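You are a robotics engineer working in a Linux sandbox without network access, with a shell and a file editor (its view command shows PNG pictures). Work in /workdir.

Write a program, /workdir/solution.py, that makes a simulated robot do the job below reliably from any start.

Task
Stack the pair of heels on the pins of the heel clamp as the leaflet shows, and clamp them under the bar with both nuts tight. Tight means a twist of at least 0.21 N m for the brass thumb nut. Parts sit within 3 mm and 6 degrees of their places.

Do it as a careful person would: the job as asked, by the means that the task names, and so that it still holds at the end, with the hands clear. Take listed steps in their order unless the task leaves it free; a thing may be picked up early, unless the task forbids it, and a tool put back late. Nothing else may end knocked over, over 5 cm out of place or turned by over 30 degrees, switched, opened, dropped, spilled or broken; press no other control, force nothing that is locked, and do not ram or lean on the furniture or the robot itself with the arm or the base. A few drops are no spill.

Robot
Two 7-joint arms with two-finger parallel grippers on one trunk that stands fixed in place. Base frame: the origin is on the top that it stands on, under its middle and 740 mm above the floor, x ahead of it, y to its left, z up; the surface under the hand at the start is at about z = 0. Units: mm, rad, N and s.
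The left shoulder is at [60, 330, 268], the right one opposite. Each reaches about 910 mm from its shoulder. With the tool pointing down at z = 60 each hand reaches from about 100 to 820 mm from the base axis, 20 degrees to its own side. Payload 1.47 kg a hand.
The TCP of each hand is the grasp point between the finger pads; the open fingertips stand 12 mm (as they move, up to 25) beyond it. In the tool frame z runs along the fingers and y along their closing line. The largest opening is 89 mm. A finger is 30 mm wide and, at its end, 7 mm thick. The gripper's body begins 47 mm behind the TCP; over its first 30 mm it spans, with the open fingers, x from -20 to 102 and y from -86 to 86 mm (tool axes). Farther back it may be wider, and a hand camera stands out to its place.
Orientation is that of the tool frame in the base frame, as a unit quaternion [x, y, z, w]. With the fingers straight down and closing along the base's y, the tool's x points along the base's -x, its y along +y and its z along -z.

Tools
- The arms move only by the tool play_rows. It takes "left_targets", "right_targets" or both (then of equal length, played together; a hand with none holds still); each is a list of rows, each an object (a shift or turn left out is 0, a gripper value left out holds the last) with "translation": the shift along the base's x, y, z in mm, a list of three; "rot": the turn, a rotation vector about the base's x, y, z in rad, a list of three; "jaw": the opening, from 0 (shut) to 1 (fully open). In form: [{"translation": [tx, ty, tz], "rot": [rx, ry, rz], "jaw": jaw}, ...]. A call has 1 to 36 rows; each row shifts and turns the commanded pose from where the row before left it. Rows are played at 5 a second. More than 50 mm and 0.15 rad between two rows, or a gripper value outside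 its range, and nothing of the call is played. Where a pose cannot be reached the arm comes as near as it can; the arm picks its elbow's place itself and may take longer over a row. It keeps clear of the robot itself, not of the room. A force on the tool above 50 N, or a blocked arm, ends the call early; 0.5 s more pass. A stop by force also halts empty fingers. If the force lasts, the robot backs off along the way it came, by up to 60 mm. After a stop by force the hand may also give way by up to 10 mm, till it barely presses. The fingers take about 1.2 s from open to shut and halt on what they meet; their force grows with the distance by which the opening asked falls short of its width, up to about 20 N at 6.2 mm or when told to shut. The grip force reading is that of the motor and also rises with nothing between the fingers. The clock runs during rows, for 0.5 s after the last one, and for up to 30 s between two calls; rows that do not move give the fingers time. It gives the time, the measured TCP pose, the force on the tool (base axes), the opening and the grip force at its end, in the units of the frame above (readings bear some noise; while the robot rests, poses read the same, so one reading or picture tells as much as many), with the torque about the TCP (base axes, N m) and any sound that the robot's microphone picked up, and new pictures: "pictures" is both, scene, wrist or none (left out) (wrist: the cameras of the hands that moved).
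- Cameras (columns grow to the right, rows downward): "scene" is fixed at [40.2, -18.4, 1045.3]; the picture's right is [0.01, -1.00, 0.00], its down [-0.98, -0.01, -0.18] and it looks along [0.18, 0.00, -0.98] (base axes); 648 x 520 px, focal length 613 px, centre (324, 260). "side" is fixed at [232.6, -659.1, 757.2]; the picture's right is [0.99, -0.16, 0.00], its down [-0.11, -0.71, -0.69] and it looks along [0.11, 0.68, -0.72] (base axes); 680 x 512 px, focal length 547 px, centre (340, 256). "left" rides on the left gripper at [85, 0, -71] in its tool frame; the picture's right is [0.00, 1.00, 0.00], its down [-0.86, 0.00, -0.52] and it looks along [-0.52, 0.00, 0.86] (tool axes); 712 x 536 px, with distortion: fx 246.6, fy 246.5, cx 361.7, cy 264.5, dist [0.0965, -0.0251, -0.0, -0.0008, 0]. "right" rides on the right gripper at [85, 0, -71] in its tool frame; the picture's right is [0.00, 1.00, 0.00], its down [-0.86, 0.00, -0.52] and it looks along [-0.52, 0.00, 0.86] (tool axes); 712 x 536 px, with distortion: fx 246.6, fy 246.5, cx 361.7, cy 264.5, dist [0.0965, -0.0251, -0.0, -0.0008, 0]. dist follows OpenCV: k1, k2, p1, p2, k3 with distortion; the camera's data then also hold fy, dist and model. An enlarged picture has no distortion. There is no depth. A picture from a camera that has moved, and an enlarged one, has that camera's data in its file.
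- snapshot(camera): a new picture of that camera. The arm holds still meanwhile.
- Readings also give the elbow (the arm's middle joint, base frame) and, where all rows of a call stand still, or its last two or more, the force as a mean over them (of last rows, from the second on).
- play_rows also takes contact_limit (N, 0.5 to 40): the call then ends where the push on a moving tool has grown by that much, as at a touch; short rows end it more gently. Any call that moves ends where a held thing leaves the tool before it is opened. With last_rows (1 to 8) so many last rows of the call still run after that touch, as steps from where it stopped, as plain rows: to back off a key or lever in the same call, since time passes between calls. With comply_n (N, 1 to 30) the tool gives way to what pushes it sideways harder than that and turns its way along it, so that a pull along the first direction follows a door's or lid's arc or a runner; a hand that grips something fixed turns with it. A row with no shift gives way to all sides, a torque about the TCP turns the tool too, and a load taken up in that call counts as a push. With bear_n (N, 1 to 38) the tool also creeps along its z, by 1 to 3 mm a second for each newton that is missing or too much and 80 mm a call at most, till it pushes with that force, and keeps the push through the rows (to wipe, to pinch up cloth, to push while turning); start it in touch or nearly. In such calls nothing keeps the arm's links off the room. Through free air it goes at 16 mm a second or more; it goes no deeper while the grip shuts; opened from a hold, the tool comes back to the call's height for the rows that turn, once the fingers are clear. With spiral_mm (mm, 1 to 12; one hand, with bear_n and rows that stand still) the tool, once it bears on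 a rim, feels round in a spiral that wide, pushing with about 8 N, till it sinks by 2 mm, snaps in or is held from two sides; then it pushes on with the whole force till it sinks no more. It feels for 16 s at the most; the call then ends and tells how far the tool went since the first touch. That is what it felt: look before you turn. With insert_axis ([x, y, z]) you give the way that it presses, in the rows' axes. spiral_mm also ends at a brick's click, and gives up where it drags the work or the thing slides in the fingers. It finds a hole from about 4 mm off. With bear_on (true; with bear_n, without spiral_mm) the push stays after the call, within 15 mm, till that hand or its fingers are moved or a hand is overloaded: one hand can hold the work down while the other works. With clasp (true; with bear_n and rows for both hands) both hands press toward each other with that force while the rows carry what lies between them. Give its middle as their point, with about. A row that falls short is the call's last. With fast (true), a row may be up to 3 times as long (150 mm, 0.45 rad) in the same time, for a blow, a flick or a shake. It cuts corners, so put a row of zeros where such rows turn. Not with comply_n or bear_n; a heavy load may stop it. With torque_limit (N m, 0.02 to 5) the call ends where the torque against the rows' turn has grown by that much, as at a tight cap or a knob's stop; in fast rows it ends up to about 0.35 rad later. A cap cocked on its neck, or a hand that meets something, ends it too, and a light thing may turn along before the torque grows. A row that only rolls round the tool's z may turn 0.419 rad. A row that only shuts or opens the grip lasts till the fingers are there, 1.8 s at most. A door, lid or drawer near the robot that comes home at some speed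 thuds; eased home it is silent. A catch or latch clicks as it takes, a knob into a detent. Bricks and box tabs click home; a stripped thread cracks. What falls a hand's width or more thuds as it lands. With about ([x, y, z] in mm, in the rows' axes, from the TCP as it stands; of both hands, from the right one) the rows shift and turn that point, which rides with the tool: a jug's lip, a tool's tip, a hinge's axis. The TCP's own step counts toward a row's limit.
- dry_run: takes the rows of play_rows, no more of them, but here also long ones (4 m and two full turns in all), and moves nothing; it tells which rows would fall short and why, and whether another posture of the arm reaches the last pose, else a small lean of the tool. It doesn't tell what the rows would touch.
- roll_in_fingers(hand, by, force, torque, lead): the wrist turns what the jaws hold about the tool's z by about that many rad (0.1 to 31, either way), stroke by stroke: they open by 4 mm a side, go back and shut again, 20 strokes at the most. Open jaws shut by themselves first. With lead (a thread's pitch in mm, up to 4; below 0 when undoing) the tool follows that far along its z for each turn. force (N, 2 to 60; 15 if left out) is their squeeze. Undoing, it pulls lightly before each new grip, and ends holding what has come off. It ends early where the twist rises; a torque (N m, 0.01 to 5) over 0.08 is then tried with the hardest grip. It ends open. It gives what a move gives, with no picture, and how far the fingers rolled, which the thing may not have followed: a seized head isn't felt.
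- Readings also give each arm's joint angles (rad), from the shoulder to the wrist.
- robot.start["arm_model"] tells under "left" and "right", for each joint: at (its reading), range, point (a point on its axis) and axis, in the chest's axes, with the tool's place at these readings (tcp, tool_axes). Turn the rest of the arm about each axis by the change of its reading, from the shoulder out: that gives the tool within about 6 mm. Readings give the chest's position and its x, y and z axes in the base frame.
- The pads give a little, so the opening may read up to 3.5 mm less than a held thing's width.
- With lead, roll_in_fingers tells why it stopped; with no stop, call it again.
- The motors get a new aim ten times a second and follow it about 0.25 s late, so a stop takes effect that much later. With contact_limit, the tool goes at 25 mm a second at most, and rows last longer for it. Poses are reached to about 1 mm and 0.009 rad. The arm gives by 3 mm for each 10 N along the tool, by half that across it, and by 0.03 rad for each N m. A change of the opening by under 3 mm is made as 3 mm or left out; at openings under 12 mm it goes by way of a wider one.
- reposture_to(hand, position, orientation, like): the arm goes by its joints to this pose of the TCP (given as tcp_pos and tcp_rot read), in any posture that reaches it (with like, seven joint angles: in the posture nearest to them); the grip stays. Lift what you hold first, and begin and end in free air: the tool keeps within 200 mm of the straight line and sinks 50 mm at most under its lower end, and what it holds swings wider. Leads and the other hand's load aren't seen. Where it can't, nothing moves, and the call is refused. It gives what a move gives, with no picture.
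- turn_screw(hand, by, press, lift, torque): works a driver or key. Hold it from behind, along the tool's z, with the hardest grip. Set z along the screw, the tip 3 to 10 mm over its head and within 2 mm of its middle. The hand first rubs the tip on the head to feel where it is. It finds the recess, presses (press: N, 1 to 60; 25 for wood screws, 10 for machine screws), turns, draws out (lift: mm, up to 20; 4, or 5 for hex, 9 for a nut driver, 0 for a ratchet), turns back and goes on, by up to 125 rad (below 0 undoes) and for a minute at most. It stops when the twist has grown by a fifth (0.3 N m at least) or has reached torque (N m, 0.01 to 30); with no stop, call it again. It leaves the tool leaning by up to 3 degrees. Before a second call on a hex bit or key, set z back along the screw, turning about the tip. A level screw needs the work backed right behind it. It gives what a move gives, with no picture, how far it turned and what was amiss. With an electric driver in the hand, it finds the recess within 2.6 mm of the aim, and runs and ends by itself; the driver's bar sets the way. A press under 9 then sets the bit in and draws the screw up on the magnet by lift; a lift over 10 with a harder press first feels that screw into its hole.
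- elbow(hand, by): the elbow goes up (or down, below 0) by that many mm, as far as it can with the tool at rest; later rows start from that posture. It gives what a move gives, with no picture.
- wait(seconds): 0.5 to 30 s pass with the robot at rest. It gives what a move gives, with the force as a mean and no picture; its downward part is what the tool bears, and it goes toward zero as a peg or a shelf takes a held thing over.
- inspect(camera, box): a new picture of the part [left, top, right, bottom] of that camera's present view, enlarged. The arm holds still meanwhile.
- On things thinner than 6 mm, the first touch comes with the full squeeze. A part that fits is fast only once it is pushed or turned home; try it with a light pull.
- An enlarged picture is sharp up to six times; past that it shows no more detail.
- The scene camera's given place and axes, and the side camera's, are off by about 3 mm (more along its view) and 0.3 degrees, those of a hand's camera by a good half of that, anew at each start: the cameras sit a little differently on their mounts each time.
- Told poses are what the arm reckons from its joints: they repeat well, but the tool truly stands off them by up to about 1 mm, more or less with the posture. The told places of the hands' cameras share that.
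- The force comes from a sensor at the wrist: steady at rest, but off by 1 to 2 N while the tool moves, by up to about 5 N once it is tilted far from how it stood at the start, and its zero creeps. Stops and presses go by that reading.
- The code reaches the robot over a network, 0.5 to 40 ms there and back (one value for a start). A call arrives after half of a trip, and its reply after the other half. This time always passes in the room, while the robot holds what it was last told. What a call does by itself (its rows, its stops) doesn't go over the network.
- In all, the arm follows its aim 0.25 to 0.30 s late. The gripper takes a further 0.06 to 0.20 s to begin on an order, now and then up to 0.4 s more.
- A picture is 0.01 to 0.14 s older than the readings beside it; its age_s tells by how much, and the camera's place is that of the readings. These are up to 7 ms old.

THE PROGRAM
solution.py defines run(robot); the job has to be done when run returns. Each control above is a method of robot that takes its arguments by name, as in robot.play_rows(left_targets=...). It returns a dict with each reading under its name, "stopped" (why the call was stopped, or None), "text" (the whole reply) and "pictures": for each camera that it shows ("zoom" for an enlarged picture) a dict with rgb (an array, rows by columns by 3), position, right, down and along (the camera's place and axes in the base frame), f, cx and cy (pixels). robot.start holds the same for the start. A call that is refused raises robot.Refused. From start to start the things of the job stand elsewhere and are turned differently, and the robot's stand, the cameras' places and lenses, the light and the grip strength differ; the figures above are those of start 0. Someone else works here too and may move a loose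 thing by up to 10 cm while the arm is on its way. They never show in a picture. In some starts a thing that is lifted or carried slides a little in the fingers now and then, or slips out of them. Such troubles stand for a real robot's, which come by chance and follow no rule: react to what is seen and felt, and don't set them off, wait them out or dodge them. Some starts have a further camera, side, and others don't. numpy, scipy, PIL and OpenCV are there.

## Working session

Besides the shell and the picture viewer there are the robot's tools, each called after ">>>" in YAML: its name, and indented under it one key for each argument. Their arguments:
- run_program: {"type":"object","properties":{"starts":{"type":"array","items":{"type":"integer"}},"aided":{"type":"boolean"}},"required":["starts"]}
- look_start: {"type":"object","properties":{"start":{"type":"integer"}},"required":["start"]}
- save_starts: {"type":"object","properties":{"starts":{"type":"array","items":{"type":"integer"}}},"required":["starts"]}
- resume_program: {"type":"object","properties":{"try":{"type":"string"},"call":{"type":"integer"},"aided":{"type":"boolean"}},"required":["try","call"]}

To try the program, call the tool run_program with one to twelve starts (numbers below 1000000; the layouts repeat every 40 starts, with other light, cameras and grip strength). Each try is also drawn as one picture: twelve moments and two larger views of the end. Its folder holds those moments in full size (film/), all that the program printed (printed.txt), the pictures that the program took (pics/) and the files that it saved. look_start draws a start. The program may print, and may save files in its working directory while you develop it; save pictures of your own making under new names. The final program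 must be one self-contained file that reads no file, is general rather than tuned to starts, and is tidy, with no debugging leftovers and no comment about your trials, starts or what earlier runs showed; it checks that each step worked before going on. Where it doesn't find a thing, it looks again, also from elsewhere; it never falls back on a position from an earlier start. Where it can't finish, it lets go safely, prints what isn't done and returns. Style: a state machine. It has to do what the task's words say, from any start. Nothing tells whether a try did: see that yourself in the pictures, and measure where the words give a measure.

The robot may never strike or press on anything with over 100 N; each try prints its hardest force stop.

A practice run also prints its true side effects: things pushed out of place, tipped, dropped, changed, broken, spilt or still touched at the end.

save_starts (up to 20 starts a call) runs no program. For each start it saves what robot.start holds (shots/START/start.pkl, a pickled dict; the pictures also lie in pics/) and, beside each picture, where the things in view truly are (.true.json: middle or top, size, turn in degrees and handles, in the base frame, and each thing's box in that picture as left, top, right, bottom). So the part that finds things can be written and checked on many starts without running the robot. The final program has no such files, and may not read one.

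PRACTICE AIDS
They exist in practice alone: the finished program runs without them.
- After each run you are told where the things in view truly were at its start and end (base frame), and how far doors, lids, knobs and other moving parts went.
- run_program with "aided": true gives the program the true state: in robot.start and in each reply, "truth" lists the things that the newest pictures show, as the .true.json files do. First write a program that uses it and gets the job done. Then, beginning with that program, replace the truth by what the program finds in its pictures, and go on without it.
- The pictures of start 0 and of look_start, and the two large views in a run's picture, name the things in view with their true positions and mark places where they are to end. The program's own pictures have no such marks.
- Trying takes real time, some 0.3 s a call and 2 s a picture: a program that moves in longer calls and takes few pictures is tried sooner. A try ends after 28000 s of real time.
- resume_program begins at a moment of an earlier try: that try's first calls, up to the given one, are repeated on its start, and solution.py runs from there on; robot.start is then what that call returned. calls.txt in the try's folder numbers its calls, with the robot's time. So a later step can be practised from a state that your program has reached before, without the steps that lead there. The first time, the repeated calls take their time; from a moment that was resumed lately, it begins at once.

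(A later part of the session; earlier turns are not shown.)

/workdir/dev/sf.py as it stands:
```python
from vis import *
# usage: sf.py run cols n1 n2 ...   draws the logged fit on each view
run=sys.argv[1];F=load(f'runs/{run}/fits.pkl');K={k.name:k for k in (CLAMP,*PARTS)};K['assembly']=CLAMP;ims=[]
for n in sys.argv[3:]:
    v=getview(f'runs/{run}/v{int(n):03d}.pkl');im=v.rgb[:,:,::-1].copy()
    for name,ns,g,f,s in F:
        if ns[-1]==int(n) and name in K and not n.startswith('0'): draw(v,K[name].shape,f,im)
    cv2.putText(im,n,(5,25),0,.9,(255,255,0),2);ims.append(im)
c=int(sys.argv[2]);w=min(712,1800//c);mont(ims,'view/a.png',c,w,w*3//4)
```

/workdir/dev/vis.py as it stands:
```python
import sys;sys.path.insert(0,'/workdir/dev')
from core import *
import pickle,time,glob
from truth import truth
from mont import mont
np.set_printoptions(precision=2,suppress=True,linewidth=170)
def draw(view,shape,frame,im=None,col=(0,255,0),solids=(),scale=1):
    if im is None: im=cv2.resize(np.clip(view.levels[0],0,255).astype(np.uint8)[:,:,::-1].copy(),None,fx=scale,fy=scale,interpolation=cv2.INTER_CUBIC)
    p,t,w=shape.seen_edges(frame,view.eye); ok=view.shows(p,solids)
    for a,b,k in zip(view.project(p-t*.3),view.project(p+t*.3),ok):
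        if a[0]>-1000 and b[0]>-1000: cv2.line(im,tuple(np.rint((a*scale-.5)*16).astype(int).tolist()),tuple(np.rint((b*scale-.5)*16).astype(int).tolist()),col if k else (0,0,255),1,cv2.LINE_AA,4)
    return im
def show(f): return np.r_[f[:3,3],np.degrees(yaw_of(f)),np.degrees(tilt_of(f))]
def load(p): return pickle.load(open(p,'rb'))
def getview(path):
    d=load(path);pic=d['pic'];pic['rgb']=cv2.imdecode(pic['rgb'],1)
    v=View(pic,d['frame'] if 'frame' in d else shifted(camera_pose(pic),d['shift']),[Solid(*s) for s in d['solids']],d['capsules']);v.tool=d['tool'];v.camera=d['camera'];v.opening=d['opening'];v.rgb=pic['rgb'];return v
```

```bash
cd /workdir; python3 dev/sf.py 030_start206 3 0066 067 068 2>&1 | tail -3; grep -n "narrow" runs/030_start206/log.txt | head -40
```

```text
34:   fit narrow lift v[19] [298.8  306.65   7.11 -87.13   0.18] sup0.92 seen1.00 moved[ 0.41 -1.27 -0.23] 0.4
38:   fit narrow lift v[23] [173.95 418.27   7.15 -76.97  15.19] sup0.86 seen1.00 moved[5.76 0.71 4.33] 16.1
161:== examine c114 t193.1 cpu67 narrow lift left grip0.0 cost0.9
164:   fit narrow lift v[52] [297.99 306.85   8.06 -87.34   0.21] sup0.87 seen1.00 moved[-1.1   0.75 -0.03] 0.3
166:   fit narrow lift v[53] [298.04 306.84   7.65 -87.37   0.23] sup0.90 seen1.00 moved[ 0.04 -0.01 -0.41] 0.1
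167:== grasp c119 t204.5 cpu70 narrow lift 
173:== carry c124 t213.8 cpu70 narrow lift 
175:== align c125 t217.5 cpu70 narrow lift 
176:   fit narrow lift v[54] [253.7  112.08  95.93   6.03   0.68] sup0.93 seen0.84 moved[-0.17  0.12 -0.36] 0.3
179:   fit narrow lift v[56] [252.71 112.49  45.76   6.04   0.25] sup0.89 seen0.84 moved[0.04 0.01 0.04] 0.1
181:== insert c130 t219.5 cpu71 narrow lift 
186:== check c134 t227.3 cpu71 narrow lift 
187:   fit narrow lift v[58] [253.43 111.77  29.6    5.98   0.15] sup0.87 seen0.87 moved[ 0.02 -0.12 -0.16] 0.2
188:== choose c135 t227.3 cpu72 narrow lift 
189:== choose c135 t227.3 cpu72 narrow lift 
190:== examine c135 t227.3 cpu81 narrow lift left grip5.7 cost8.1 ASIDE
194:   fit narrow lift v[59] [173.01 418.43   7.37 -77.05  15.15] sup0.82 seen0.93 moved[-1.11  0.18 -0.05] 0.1
196:   fit narrow lift v[60] [173.16 418.25   7.21 -77.08  14.71] sup0.94 seen1.00 moved[ 0.15 -0.18 -0.17] 0.5
197:== grasp c141 t245.3 cpu83 narrow lift 
203:== carry c146 t254.4 cpu83 narrow lift 
205:== set_down c147 t256.6 cpu84 narrow lift 
206:   fit narrow lift v[61] [ 298.61  405.92   96.32 -122.65    0.98] sup0.90 seen0.89 moved[-1.22  0.64  0.32] 0.9
211:== check c152 t266.1 cpu84 narrow lift 
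212:   fit narrow lift v[62] [ 297.91  406.12    8.12 -122.58    0.68] sup0.76 seen1.00 moved[-0.54  0.01 -0.06] 0.7
213:== choose c153 t266.1 cpu85 narrow lift 
214:== examine c153 t266.1 cpu87 narrow lift left grip0.0 cost1.2
218:   fit narrow lift v[63] [ 298.88  406.2     7.69 -122.64    0.17] sup0.87 seen1.00 moved[ 0.97  0.08 -0.43] 0.8
220:   fit narrow lift v[64] [ 298.73  406.06    7.95 -122.55    0.31] sup0.88 seen1.00 moved[-0.15 -0.13  0.26] 0.2
221:== grasp c159 t276.4 cpu90 narrow lift 
227:== carry c164 t286.2 cpu90 narrow lift 
230:== recover c165 t289.9 cpu90 narrow lift 
232:== search c166 t291.9 cpu90 narrow lift 
234:   fit narrow lift v[66] [226.68 213.53   0.03  58.73   0.53] sup0.84 seen1.00 moved[-0.03  0.52 -1.06] 1.2
235:== choose c169 t296.0 cpu92 narrow lift 
236:== examine c169 t296.0 cpu93 narrow lift right grip0.0 cost0.8
241:   fit narrow lift v[67] [226.69 214.27   0.24  58.94   0.24] sup0.76 seen1.00 moved[-0.02  0.82 -0.03] 0.5
243:   fit narrow lift v[68] [226.59 213.96   0.33  58.91   0.23] sup0.77 seen1.00 moved[-0.1  -0.32  0.09] 0.1
244:== grasp c176 t308.2 cpu95 narrow lift 
250:== carry c181 t318.4 cpu96 narrow lift 
252:== align c182 t320.4 cpu96 narrow lift 
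```

```bash
cd /workdir; cat dev/sf.py; python3 dev/sf.py 030_start206 3 053 064 068 2>&1 | tail -3; ls runs/030_start206 | head -30; ls start0/pics
```

```text
from vis import *
# usage: sf.py run cols n1 n2 ...   draws the logged fit on each view
run=sys.argv[1];F=load(f'runs/{run}/fits.pkl');K={k.name:k for k in (CLAMP,*PARTS)};K['assembly']=CLAMP;ims=[]
for n in sys.argv[3:]:
    v=getview(f'runs/{run}/v{int(n):03d}.pkl');im=v.rgb[:,:,::-1].copy()
    for name,ns,g,f,s in F:
        if ns[-1]==int(n) and name in K and not n.startswith('0'): draw(v,K[name].shape,f,im)
    cv2.putText(im,n,(5,25),0,.9,(255,255,0),2);ims.append(im)
c=int(sys.argv[2]);w=min(712,1800//c);mont(ims,'view/a.png',c,w,w*3//4)
calls.txt
film
film.png
fits.pkl
log.txt
pics
printed.txt
s0000_prepare.pkl
s0002_survey.pkl
s0025_choose.pkl
s0025_examine.pkl
s0030_grasp.pkl
s0035_carry.pkl
s0036_align.pkl
s0041_insert.pkl
s0045_check.pkl
s0046_choose.pkl
s0046_examine.pkl
s0053_grasp.pkl
s0058_carry.pkl
s0060_align.pkl
s0065_insert.pkl
s0069_check.pkl
s0070_choose.pkl
s0070_examine.pkl
s0077_grasp.pkl
s0082_carry.pkl
s0083_align.pkl
s0088_insert.pkl
s0092_check.pkl
000_left.json
000_left.png
000_right.json
000_right.png
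000_scene.json
000_scene.png
000_side.json
000_side.png
```

View /workdir/view/a.png

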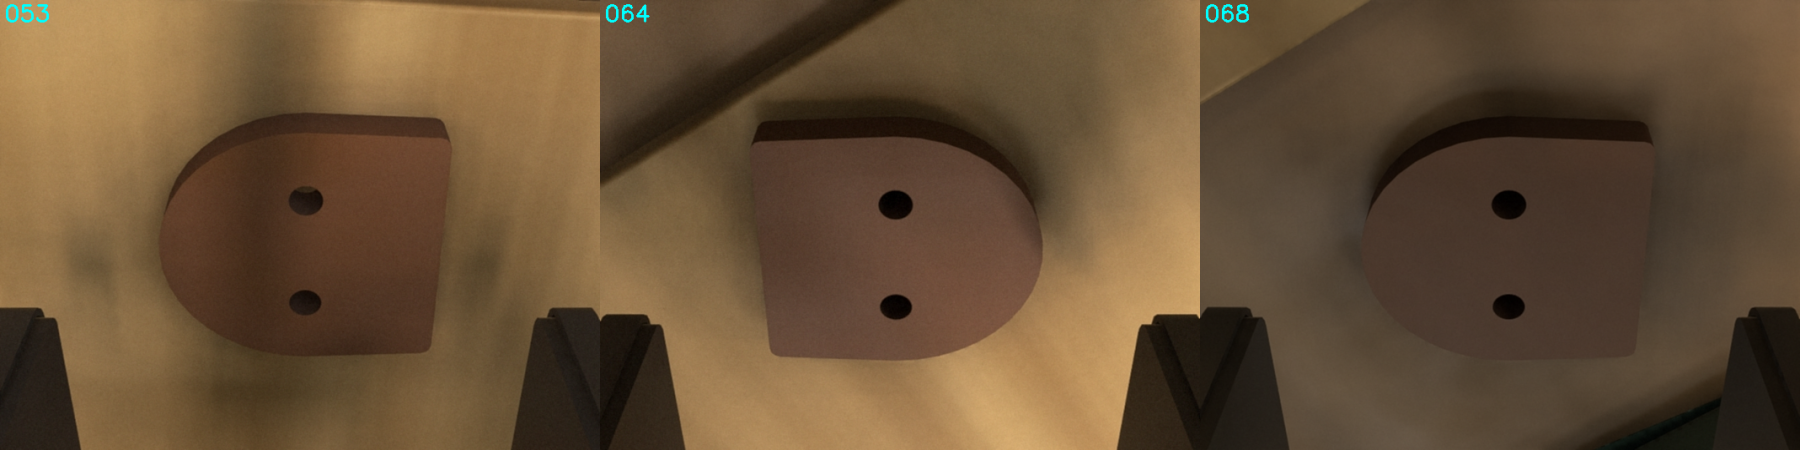

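View /workdir/start0/pics/000_scene.png

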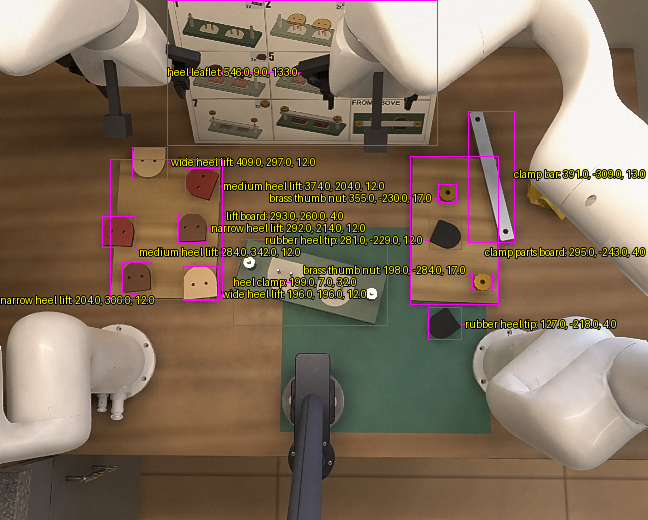

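```bash
cd /workdir; cat src/a_base.py src/b_solid.py src/c_arm.py
```

```text
"""Stack a pair of heels on the pins of a heel clamp and clamp them under the bar.

Every thing is found in pictures by fitting a model of its edges.  Every posture is
chosen by inverse kinematics against a capsule model of the robot and the room.  The job
itself is a state machine (class Job) in which each state checks its own outcome.

Poses are 4 x 4 matrices in the base frame; units are mm, rad, N and s.
"""
import itertools
from contextlib import suppress
from dataclasses import dataclass, field, replace

import cv2
import numpy as np
from scipy.spatial.transform import Rotation

UP = np.array([0.0, 0.0, 1.0])
HANDS = ("left", "right")
OTHER = {"left": "right", "right": "left"}


# --------------------------------------------------------------------------- geometry

def rotation(vector):
    return Rotation.from_rotvec(vector).as_matrix()


def rotation_vector(matrix):
    return Rotation.from_matrix(matrix[:3, :3]).as_rotvec()


def pose(position=(0, 0, 0), matrix=np.eye(3)):
    result = np.eye(4)
    result[:3, :3] = matrix
    result[:3, 3] = position
    return result


def flat_pose(x, y, z, yaw=0.0):
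    return pose((x, y, z), rotation(UP * yaw))


def inverse(frame):
    return pose(-frame[:3, :3].T @ frame[:3, 3], frame[:3, :3].T)


def apply(frame, points):
    return np.asarray(points, float) @ frame[:3, :3].T + frame[:3, 3]


def shifted(frame, shift):
    return pose(frame[:3, 3] + shift, frame[:3, :3])


def turned(frame, vector, about):
    """The frame turned by a rotation vector about a point."""
    matrix = rotation(vector)
    return pose(about + matrix @ (frame[:3, 3] - about), matrix @ frame[:3, :3])


def yaw_of(frame):
    return np.arctan2(frame[1, 0] - frame[0, 1], frame[0, 0] + frame[1, 1])


def tilt_of(frame):
    return np.arccos(np.clip(frame[2, 2], -1, 1))


def wrap(angle, period=2 * np.pi):
    return (angle + period / 2) % period - period / 2


def norm(vectors):
    return np.linalg.norm(vectors, axis=-1)


def unit(vectors):
    return vectors / (norm(vectors)[..., None] + 1e-12)


def apart(one, two):
    """Distance and angle between two poses."""
    return norm(one[:3, 3] - two[:3, 3]), norm(rotation_vector(inverse(one) @ two))


def is_near(one, two, distance, angle):
    return all(np.less(apart(one, two), (distance, angle)))


def box_points(low, high):
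    return np.array(list(itertools.product(*zip(low, high))), float)


class Solid:
    """A convex prism: an anticlockwise outline between two heights, set in a frame."""

    def __init__(self, outline, bottom, top, frame=np.eye(4)):
        outline = np.asarray(outline, float)
        self.outline, self.bottom, self.top, self.frame = outline, bottom, top, frame
        along = unit(np.roll(outline, -1, 0) - outline)
        sides = np.column_stack([along[:, 1], -along[:, 0], np.zeros(len(outline))])
        offsets = np.r_[(sides[:, :2] * outline).sum(1), top, -bottom]
        self.normals = np.vstack([sides, UP, -UP]) @ frame[:3, :3].T
        self.offsets = offsets + self.normals @ frame[:3, 3]
        self.corners = apply(frame, [(x, y, z) for z in (bottom, top) for x, y in outline])

    def placed(self, frame):
        return Solid(self.outline, self.bottom, self.top, frame @ self.frame)

    def gap(self, points, widening=0.0):
        """How far points lie outside (a lower bound; below 0 inside), with the outline widened."""
        heights = points @ self.normals.T - self.offsets
        return np.maximum(heights[..., :-2].max(-1) - widening, heights[..., -2:].max(-1))

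    def crossed(self, starts, ends, margin=0.0):
        """Which of the segments pass through the solid, grown by a margin."""
        room = self.offsets + margin - starts @ self.normals.T
        rate = (ends - starts) @ self.normals.T
        where = room / np.where(np.abs(rate) < 1e-9, 1e-9, rate)
        enter = np.where(rate <= -1e-9, where, 0.0).max(-1)
        leave = np.where(rate > -1e-9, where, 1.0).min(-1)
        return enter < leave


def circle(radius, centre=(0, 0), count=24):
    angles = np.arange(count) * 2 * np.pi / count
    return np.column_stack([np.cos(angles), np.sin(angles)]) * radius + centre


def rectangle(x_low, x_high, y_low, y_high):
    return np.array([(x_low, y_low), (x_high, y_low), (x_high, y_high), (x_low, y_high)], float)


def segment_distance(a, b, c, d):
    """Distance between the segments a-b and c-d."""
    u, v, w = b - a, d - c, a - c
    uu, vv, uv, uw, vw = (np.einsum("...k,...k", x, y)
                          for x, y in ((u, u), (v, v), (u, v), (u, w), (v, w)))
    s = np.clip((uv * vw - vv * uw) / (uu * vv - uv * uv + 1e-6), 0, 1)
    t = np.clip((uv * s + vw) / (vv + 1e-6), 0, 1)
    s = np.clip((uv * t - uw) / (uu + 1e-6), 0, 1)
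    return norm(w + s[..., None] * u - t[..., None] * v)


# --------------------------------------------------------------------------- the gripper

FULL_OPENING = 89.0


def tip_depth(opening):
    """How far the fingertips stand beyond the TCP; the fingers swing on 55 mm links."""
    return np.sqrt(55.0 ** 2 - (opening / 2 - 9.0) ** 2) - 30.0


def finger_solids(opening):
    """Both fingers with their links and the gripper's body, in the tool frame."""
    half, tip = opening / 2, tip_depth(opening)
    solids = [Solid(rectangle(-28, 28, -55, 55), -120, -46)]
    for side in (1, -1):
        for half_x, inner, outer, bottom, top in ((15, 0, 7, tip - 42, tip), (10, 0, 15, tip - 50, tip - 10),
                                                  (14, 2, 24, -50, tip - 34), (10, 14, 46, -60, tip - 46)):
            low, high = sorted((side * (half + inner), side * (half + outer)))
            solids.append(Solid(rectangle(-half_x, half_x, low, high), bottom, top))
    return solids


def finger_points(opening):
    """Points on the skin of the fingers, in the tool frame."""
    half, tip = opening / 2, tip_depth(opening)
    rings = ((13, 0, 0), (13, 7, 0), (15, 0, 2), (15, 7, 2), (15, 7, 8), (15, 0, 10), (10, 15, 10), (15, 7, 22),
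             (10, 15, 24), (13, 24, 36), (10, 44, 62))
    return np.array([(x, side * (half + out), tip - up) for side in (1, -1) for half_x, out, up in rings
                     for x in np.linspace(-half_x, half_x, 5)])


# --------------------------------------------------------------------------- the arms

# The left arm is the mirror image of the right one, so one chain serves both.
MIRROR = {"left": np.array([1.0, -1.0, 1.0]), "right": np.ones(3)}
SHOULDER = np.array([60.0, -330.0, 268.0])
LINKS = np.array([(0, 0, 0), (0, 0, 0), (0, 0, 0), (52.5, 0, 293), (-77.5, 0, 342.5), (0, 0, 0), (-76, 0, 97)])
FLANGE_TO_TCP = 150.0
FLANGE_TO_TOOL = np.diag([-1.0, -1.0, 1.0])
JOINT_LOW = np.array([-3.054, -2.024, -3.054, -0.052, -3.054, -1.658, -3.054]) + 0.06
JOINT_HIGH = np.array([3.054, 2.059, 3.054, 3.159, 3.054, 3.106, 3.054]) - 0.06

# Capsules, with the margins that the robot itself keeps: link (7 is the tool), one end, the other end, radius.
ARM_CAPSULES = (
    (0, (10, -1, -268), (17, -1, -200), 61), (0, (13, -6, -188), (4, 0, -63), 56),
    (0, (-80, -20, -235), (-80, 20, -235), 22), (1, (5, -11, -4), (-8, 55, 8), 54),
    (2, (0, 78, 0), (0, 78, 110), 48), (2, (0, 0, 110), (0, 78, 110), 49), (2, (0, 0, 110), (0, 0, 215), 46),
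    (3, (0, 0, 215), (52, 0, 293), 47), (3, (52, -10, 293), (52, 28, 293), 48),
    (4, (0, -66, 0), (-77, -66, 85), 46), (4, (-77, -66, 85), (-77, 0, 85), 46), (4, (-77, 0, 85), (-77, 0, 180), 45),
    (5, (0, 0, -165), (0, -62, -85), 38), (5, (0, -62, -85), (0, -62, 0), 38),
    (6, (0, -20, 0), (0, 25, 0), 40), (6, (0, 0, 0), (-76, 0, 0), 40), (6, (-76, 0, -25), (-76, 0, 97), 42),
    (7, (0, -20, -140), (0, -20, -80), 37), (7, (0, 20, -140), (0, 20, -80), 37),
    (7, (-27, 0, -103), (-27, 0, -88), 37), (7, (93, -6, -80), (93, 6, -80), 20),
    (7, (35, 0, -120), (85, 0, -85), 8), (7, (0, -74, -63), (0, 74, -63), 18), (7, (0, -42, 7), (0, 42, 7), 21),
)
TRUNK_CAPSULES = (((0, 0, 0), (0, 0, 42), 52), ((-120, 13, 97), (64, 13, 97), 17), ((-120, -13, 97), (64, -13, 97), 17),
                  ((0, 0, 105), (-220, 0, 950), 27), ((-230, -60, 1000), (-230, 60, 1000), 110))
CAPSULE_LINK, CAPSULE_A, CAPSULE_B, CAPSULE_R = (np.array(column) for column in zip(*ARM_CAPSULES))
TRUNK_A, TRUNK_B, TRUNK_R = (np.array(column, float) for column in zip(*TRUNK_CAPSULES))
SELF_PAIRS = np.nonzero(CAPSULE_LINK[None] - CAPSULE_LINK[:, None] >= np.where(CAPSULE_LINK < 4, 4, 3))
TIP_POINTS = box_points((-15, -52, 0), (15, 52, 25))    # about the fingertips at any opening
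LEAST_GAP = 8.0
TRAVEL_HEIGHT = 84.0    # fingers and loads travel above everything on the bench


def joint_turn(angles, joint):
    """Rotation matrices of a joint: the even ones turn about z, the odd ones about y."""
    i, j = (2, 0) if joint % 2 else (0, 1)
    matrices = np.tile(np.eye(3), np.shape(angles) + (1, 1))
    matrices[..., i, i] = matrices[..., j, j] = np.cos(angles)
    matrices[..., j, i] = np.sin(angles)
    matrices[..., i, j] = -np.sin(angles)
    return matrices


def link_frames(joints):
    """Origins and axes of the right arm's base, its links 1 to 6 and its tool."""
    joints = np.asarray(joints, float)
    origins = [np.broadcast_to(SHOULDER, joints.shape[:-1] + (3,))]
    axes = [np.broadcast_to(np.eye(3), joints.shape[:-1] + (3, 3))]
    for joint, link in enumerate(LINKS):
        origins.append(origins[-1] + axes[-1] @ link)
        axes.append(axes[-1] @ joint_turn(joints[..., joint], joint))
    origins[7] = origins[7] + FLANGE_TO_TCP * axes[7][..., 2]
    axes[7] = axes[7] @ FLANGE_TO_TOOL
    return np.stack(origins, -2), np.stack(axes, -3)


def mirrored(hand, frame):
    signs = np.r_[MIRROR[hand], 1.0]
    return frame * np.outer(signs, signs)


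def tool_pose(hand, joints):
    origins, axes = link_frames(joints)
    return mirrored(hand, pose(origins[7], axes[7]))


def arm_capsules(hand, joints):
    origins, axes = link_frames(joints)
    origins, axes = origins[..., CAPSULE_LINK, :], axes[..., CAPSULE_LINK, :, :]
    return [(origins + (axes @ ends[..., None])[..., 0]) * MIRROR[hand] for ends in (CAPSULE_A, CAPSULE_B)]


def postures(hand, tool):
    """The elbow-up postures that reach a tool pose, sampled over the last joint's angle."""
    tool = mirrored(hand, tool)
    q7, bend, flip = (grid.ravel() for grid in np.meshgrid(np.arange(-2.99, 2.99, 0.006), (1, -1), (1, -1)))
    wrist_axes = tool[:3, :3] @ FLANGE_TO_TOOL @ joint_turn(-q7, 6)
    reach = tool[:3, 3] - FLANGE_TO_TCP * tool[:3, 2] - wrist_axes @ LINKS[6] - SHOULDER
    line, upper, fore = unit(reach), norm(LINKS[3]), norm(LINKS[4])
    with np.errstate(invalid="ignore", divide="ignore"):
        q4 = (np.arccos((norm(reach) ** 2 - upper ** 2 - fore ** 2) / (2 * upper * fore))
              + np.arctan2(LINKS[3, 0], LINKS[3, 2]) - np.arctan2(LINKS[4, 0], LINKS[4, 2]))
        in_plane = LINKS[3] + joint_turn(q4, 3) @ LINKS[4]
        slope = np.arctan2(in_plane[:, 0], in_plane[:, 2])
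        # The arm's plane swivels about the line to the wrist till the forearm is square to joint 6.
        share = (line * wrist_axes[:, :, 1]).sum(1)
        across = wrist_axes[:, :, 1] - share[:, None] * line
        cosine = -share / norm(across) / np.tan(q4 - slope)
        sine = bend * np.sqrt(1 - cosine ** 2)
        square = cosine[:, None] * unit(across) + sine[:, None] * np.cross(line, unit(across))
        y3 = np.cross(line, square)
        z3 = np.cos(slope)[:, None] * line - np.sin(slope)[:, None] * square
        upper_axes = np.stack([np.cross(y3, z3), y3, z3], -1)
        rest = np.swapaxes(upper_axes @ joint_turn(q4, 3), 1, 2) @ wrist_axes
        joints = np.column_stack([
            np.arctan2(flip * z3[:, 1], flip * z3[:, 0]), flip * np.arccos(np.clip(z3[:, 2], -1, 1)),
            np.arctan2(flip * y3[:, 2], -flip * upper_axes[:, 2, 0]), q4,
            np.arctan2(-rest[:, 0, 1], rest[:, 1, 1]), np.arctan2(-rest[:, 2, 0], rest[:, 2, 2]), q7])
        elbow_up = ((upper_axes @ LINKS[3])[:, 2] > 70) & (np.abs(y3[:, 2]) < 0.62)
        return joints[elbow_up & in_range(joints)]


def in_range(joints):
    return ((joints > JOINT_LOW) & (joints < JOINT_HIGH)).all(-1)


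def awkwardness(joints):
    """A cost that favours an upright arm plane and joints far from their ends."""
    swivel = link_frames(joints)[1][..., 3, 2, 1]
    room = np.minimum(joints - JOINT_LOW, JOINT_HIGH - joints)
    return (4 * swivel ** 2 + 0.25 * joints[..., 2] ** 2 + 0.1 * np.abs(joints[..., 4])
            + 6 * (np.maximum(0.35 - room, 0) ** 2).sum(-1) + 3 * np.maximum(0.8 - joints[..., 3], 0))


def follow(hand, joints, tool):
    """The postures that reach a nearby tool pose by the least change from the given ones."""
    tool = mirrored(hand, tool)
    joints = np.array(joints, float)
    for _ in range(4):
        origins, axes = link_frames(joints)
        spins = np.stack([axes[:, joint + 1, :, 1 if joint % 2 else 2] for joint in range(7)], 1)
        jacobian = np.concatenate([np.cross(spins, origins[:, 7:] - origins[:, 1:]) / 300, spins], 2)
        turn = Rotation.from_matrix(tool[:3, :3] @ np.swapaxes(axes[:, 7], 1, 2)).as_rotvec()
        error = np.column_stack([(tool[:3, 3] - origins[:, 7]) / 300, turn])
        square = np.swapaxes(jacobian, 1, 2) @ jacobian + 1e-4 * np.eye(6)
        joints += (jacobian @ np.linalg.solve(square, error[..., None]))[..., 0]
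    return joints, norm(error) < 0.003


def between(start, end, step=25.0, turn_step=0.2, about=np.zeros(3)):
    """Poses from start (left out) to end, along which a point of the tool runs straight."""
    shift = apply(end, about) - apply(start, about)
    turn = rotation_vector(end @ inverse(start))
    count = int(max(1, np.ceil(norm(shift) / step), np.ceil(norm(turn) / turn_step)))
    return [shifted(turned(start, turn * k / count, apply(start, about)), shift * k / count)
            for k in range(1, count + 1)]


@dataclass
class Room:
    """What the arms have to keep clear of."""
    low: np.ndarray = field(default_factory=lambda: np.array([-330.0, -900.0, 28.0]))
    high: np.ndarray = field(default_factory=lambda: np.array([565.0, 540.0, 900.0]))
    solids: list = field(default_factory=list)
    refused: dict = field(default_factory=lambda: {hand: [] for hand in HANDS})     # postures, by hand

    def take_in(self, points, margin):
        """Widen the room to the left, to places that are known to be free."""
        self.high[1] = max(self.high[1], points[:, 1].max() + margin)


@dataclass
class Run:
    """A way of running through some poses: its cost and its first and last postures."""
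    cost: float
    first: np.ndarray
    last: np.ndarray


def crowding(gaps):
    return np.maximum(30 - gaps, 0) / 15 + 99 * (gaps < LEAST_GAP)


class Planner:
    """Postures and routes for one arm, with the other arm at rest."""

    def __init__(self, hand, room, other_joints, load=np.zeros((0, 3))):
        """load: points of what the hand holds, in the tool frame."""
        self.hand, self.room = hand, room
        ends = arm_capsules(OTHER[hand], other_joints)
        self.fixed = (np.vstack([ends[0], TRUNK_A]), np.vstack([ends[1], TRUNK_B]),
                      np.r_[CAPSULE_R + np.where(CAPSULE_LINK < 2, 0, 20), TRUNK_R + 3])
        self.load = load

    def clearance(self, joints, travelling=False):
        """The least gap to the robot itself and to the room, for each posture."""
        a, b = arm_capsules(self.hand, joints)
        i, j = SELF_PAIRS
        gaps = [(segment_distance(a[:, i], b[:, i], a[:, j], b[:, j]) - CAPSULE_R[i] - CAPSULE_R[j]).min(1)]
        moving = CAPSULE_LINK > 1
        a_moving, b_moving, radii = a[:, moving], b[:, moving], CAPSULE_R[moving]
        to_fixed = segment_distance(a_moving[:, :, None], b_moving[:, :, None], *self.fixed[:2])
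        gaps.append((to_fixed - radii[:, None] - self.fixed[2]).min((1, 2)))
        body = slice(None, None if travelling else -1)
        points = np.concatenate([a_moving[:, body], b_moving[:, body], (a_moving + b_moving)[:, body] / 2], 1)
        radii = np.tile(radii[body], 3)
        inside = np.minimum(points - self.room.low, self.room.high - points).min(2)
        gaps.append((inside - radii).min(1) + 8)
        gaps += [(solid.gap(points) - radii).min(1) for solid in self.room.solids]
        gaps += [100 * np.abs(joints - posture).max(1) for posture in self.room.refused[self.hand]]
        origins, axes = link_frames(joints)
        carried = np.vstack([TIP_POINTS, self.load])
        carried = ((carried * MIRROR[self.hand]) @ np.swapaxes(axes[:, 7], 1, 2) + origins[:, 7:]) * MIRROR[self.hand]
        if travelling:
            gaps.append(carried[..., 2].min(1) - TRAVEL_HEIGHT + 8)
            gaps += [solid.gap(carried).min(1) for solid in self.room.solids]
        if len(self.load):
            own, load = CAPSULE_LINK < 4, carried[:, len(TIP_POINTS):, None]
            gaps.append((segment_distance(load, load, a[:, None, own], b[:, None, own]) - CAPSULE_R[own]).min((1, 2)))
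            gaps.append((segment_distance(load, load, *self.fixed[:2]) - self.fixed[2]).min((1, 2)))
        return np.min(gaps, 0)

    def runs(self, poses, near=None):
        """The best ways of running through poses, each a small step from the one before.

        Gives their costs, their postures at each pose, and their least gaps up to each pose."""
        joints = postures(self.hand, poses[0])
        costs = awkwardness(joints)
        if near is not None:
            costs = costs + 0.15 * np.abs(joints - near).max(1) + 0.02 * np.abs(joints - near).sum(1)
        order = np.argsort(costs)
        kept = order[np.sort(np.unique(np.round(joints[order] / 0.3), axis=0, return_index=True)[1])][:60]
        if not len(kept):
            return costs, np.zeros((0, len(poses), 7)), np.zeros((0, len(poses)))
        gaps = self.clearance(joints[kept])
        best = np.argsort(costs[kept] + crowding(gaps))[:10]
        ways, gaps = [joints[kept][best]], [gaps[best]]
        for step in poses[1:]:
            joints, reached = follow(self.hand, ways[-1], step) if gaps[-1].max() >= LEAST_GAP else (ways[-1], False)
            ways.append(joints)
            fine = reached & in_range(joints)
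            gaps.append(np.where(fine, np.minimum(gaps[-1], self.clearance(joints) if fine.any() else 0), 0))
        return costs[kept][best], np.stack(ways, 1), np.stack(gaps, 1)

    def run(self, poses, near=None):
        """The best way through poses in straight lines, or None where there is none."""
        steps = poses[:1] + [step for one, two in zip(poses, poses[1:]) for step in between(one, two, 35, 0.25)]
        costs, ways, gaps = self.runs(steps, near)
        if not (gaps[:, -1] >= LEAST_GAP).any():
            return None
        costs = costs + crowding(gaps[:, -1])
        return Run(costs.min(), ways[costs.argmin(), 0], ways[costs.argmin(), -1])

    def is_free(self, start, end, least):
        """Whether the straight way in joint space is clear; least(posture) gives the gap needed."""
        joints = np.linspace(start, end, int(np.abs(end - start).max() / 0.05) + 2)
        return bool((self.clearance(joints, travelling=True) >= least(joints)).all())

    def route(self, start, goal):
        """Postures through which the arm gets from start to goal, or None."""
        ends = np.array([start, goal])
        end_gaps = self.clearance(ends, travelling=True)
        if end_gaps[1] < 0:
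            return None

        def least(joints):
            away = np.abs(joints[:, None] - ends).max(2)
            return np.minimum((np.minimum(end_gaps, 9) - 2 + 25 * np.maximum(away - 0.25, 0)).min(1), 18)

        if self.is_free(start, goal, least):
            return [goal]
        random = np.random.default_rng(0)
        trees = [[(start, None)], [(goal, None)]]
        for attempt in range(500):
            spread = np.array([0.5, 0.3, 0.3, 0.4, 0.5, 0.4, 1.0]) * (0.3 + attempt / 200)
            via = start + (goal - start) * random.uniform(0, 1, 7) ** random.choice([0.3, 1, 3])
            via = np.clip(via + spread * random.normal(size=7), JOINT_LOW, JOINT_HIGH)
            if self.clearance(via[None], travelling=True)[0] < 22:
                continue
            nearest = [min(tree, key=lambda node: norm(node[0] - via)) for tree in trees]
            joined = [self.is_free(node[0], via, least) for node in nearest]
            if all(joined):
                way = ancestors(nearest[0])[::-1] + [via] + ancestors(nearest[1])
                return self.tightened(way, least)[1:]
            for tree, node, free in zip(trees, nearest, joined):
                if free:
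                    tree.append((via, node))
        return None

    def tightened(self, way, least):
        """A route with needless postures dropped and the others drawn toward their neighbours."""
        k = 1
        while k < len(way) - 1:
            if self.is_free(way[k - 1], way[k + 1], least):
                del way[k]
                continue
            for joint, share in itertools.product(range(7), (1.0, 0.5)):
                via = way[k].copy()
                via[joint] += share * ((way[k - 1][joint] + way[k + 1][joint]) / 2 - via[joint])
                if self.is_free(way[k - 1], via, least) and self.is_free(via, way[k + 1], least):
                    way[k] = via
            k += 1
        return way

    def legs(self, start, end):
        """A straight way in joint space, cut so that the tool runs fairly straight on each leg."""
        path = link_frames(np.linspace(start, end, 15))[0][:, 7]
        bulge = segment_distance(path, path, path[0], path[-1]).max()
        if bulge < 110 and path[:, 2].min() > min(path[0, 2], path[-1, 2]) - 25:
            return [end]
        return self.legs(start, (start + end) / 2) + self.legs((start + end) / 2, end)


def ancestors(node):
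    return [] if node is None else [node[0]] + ancestors(node[1])
```

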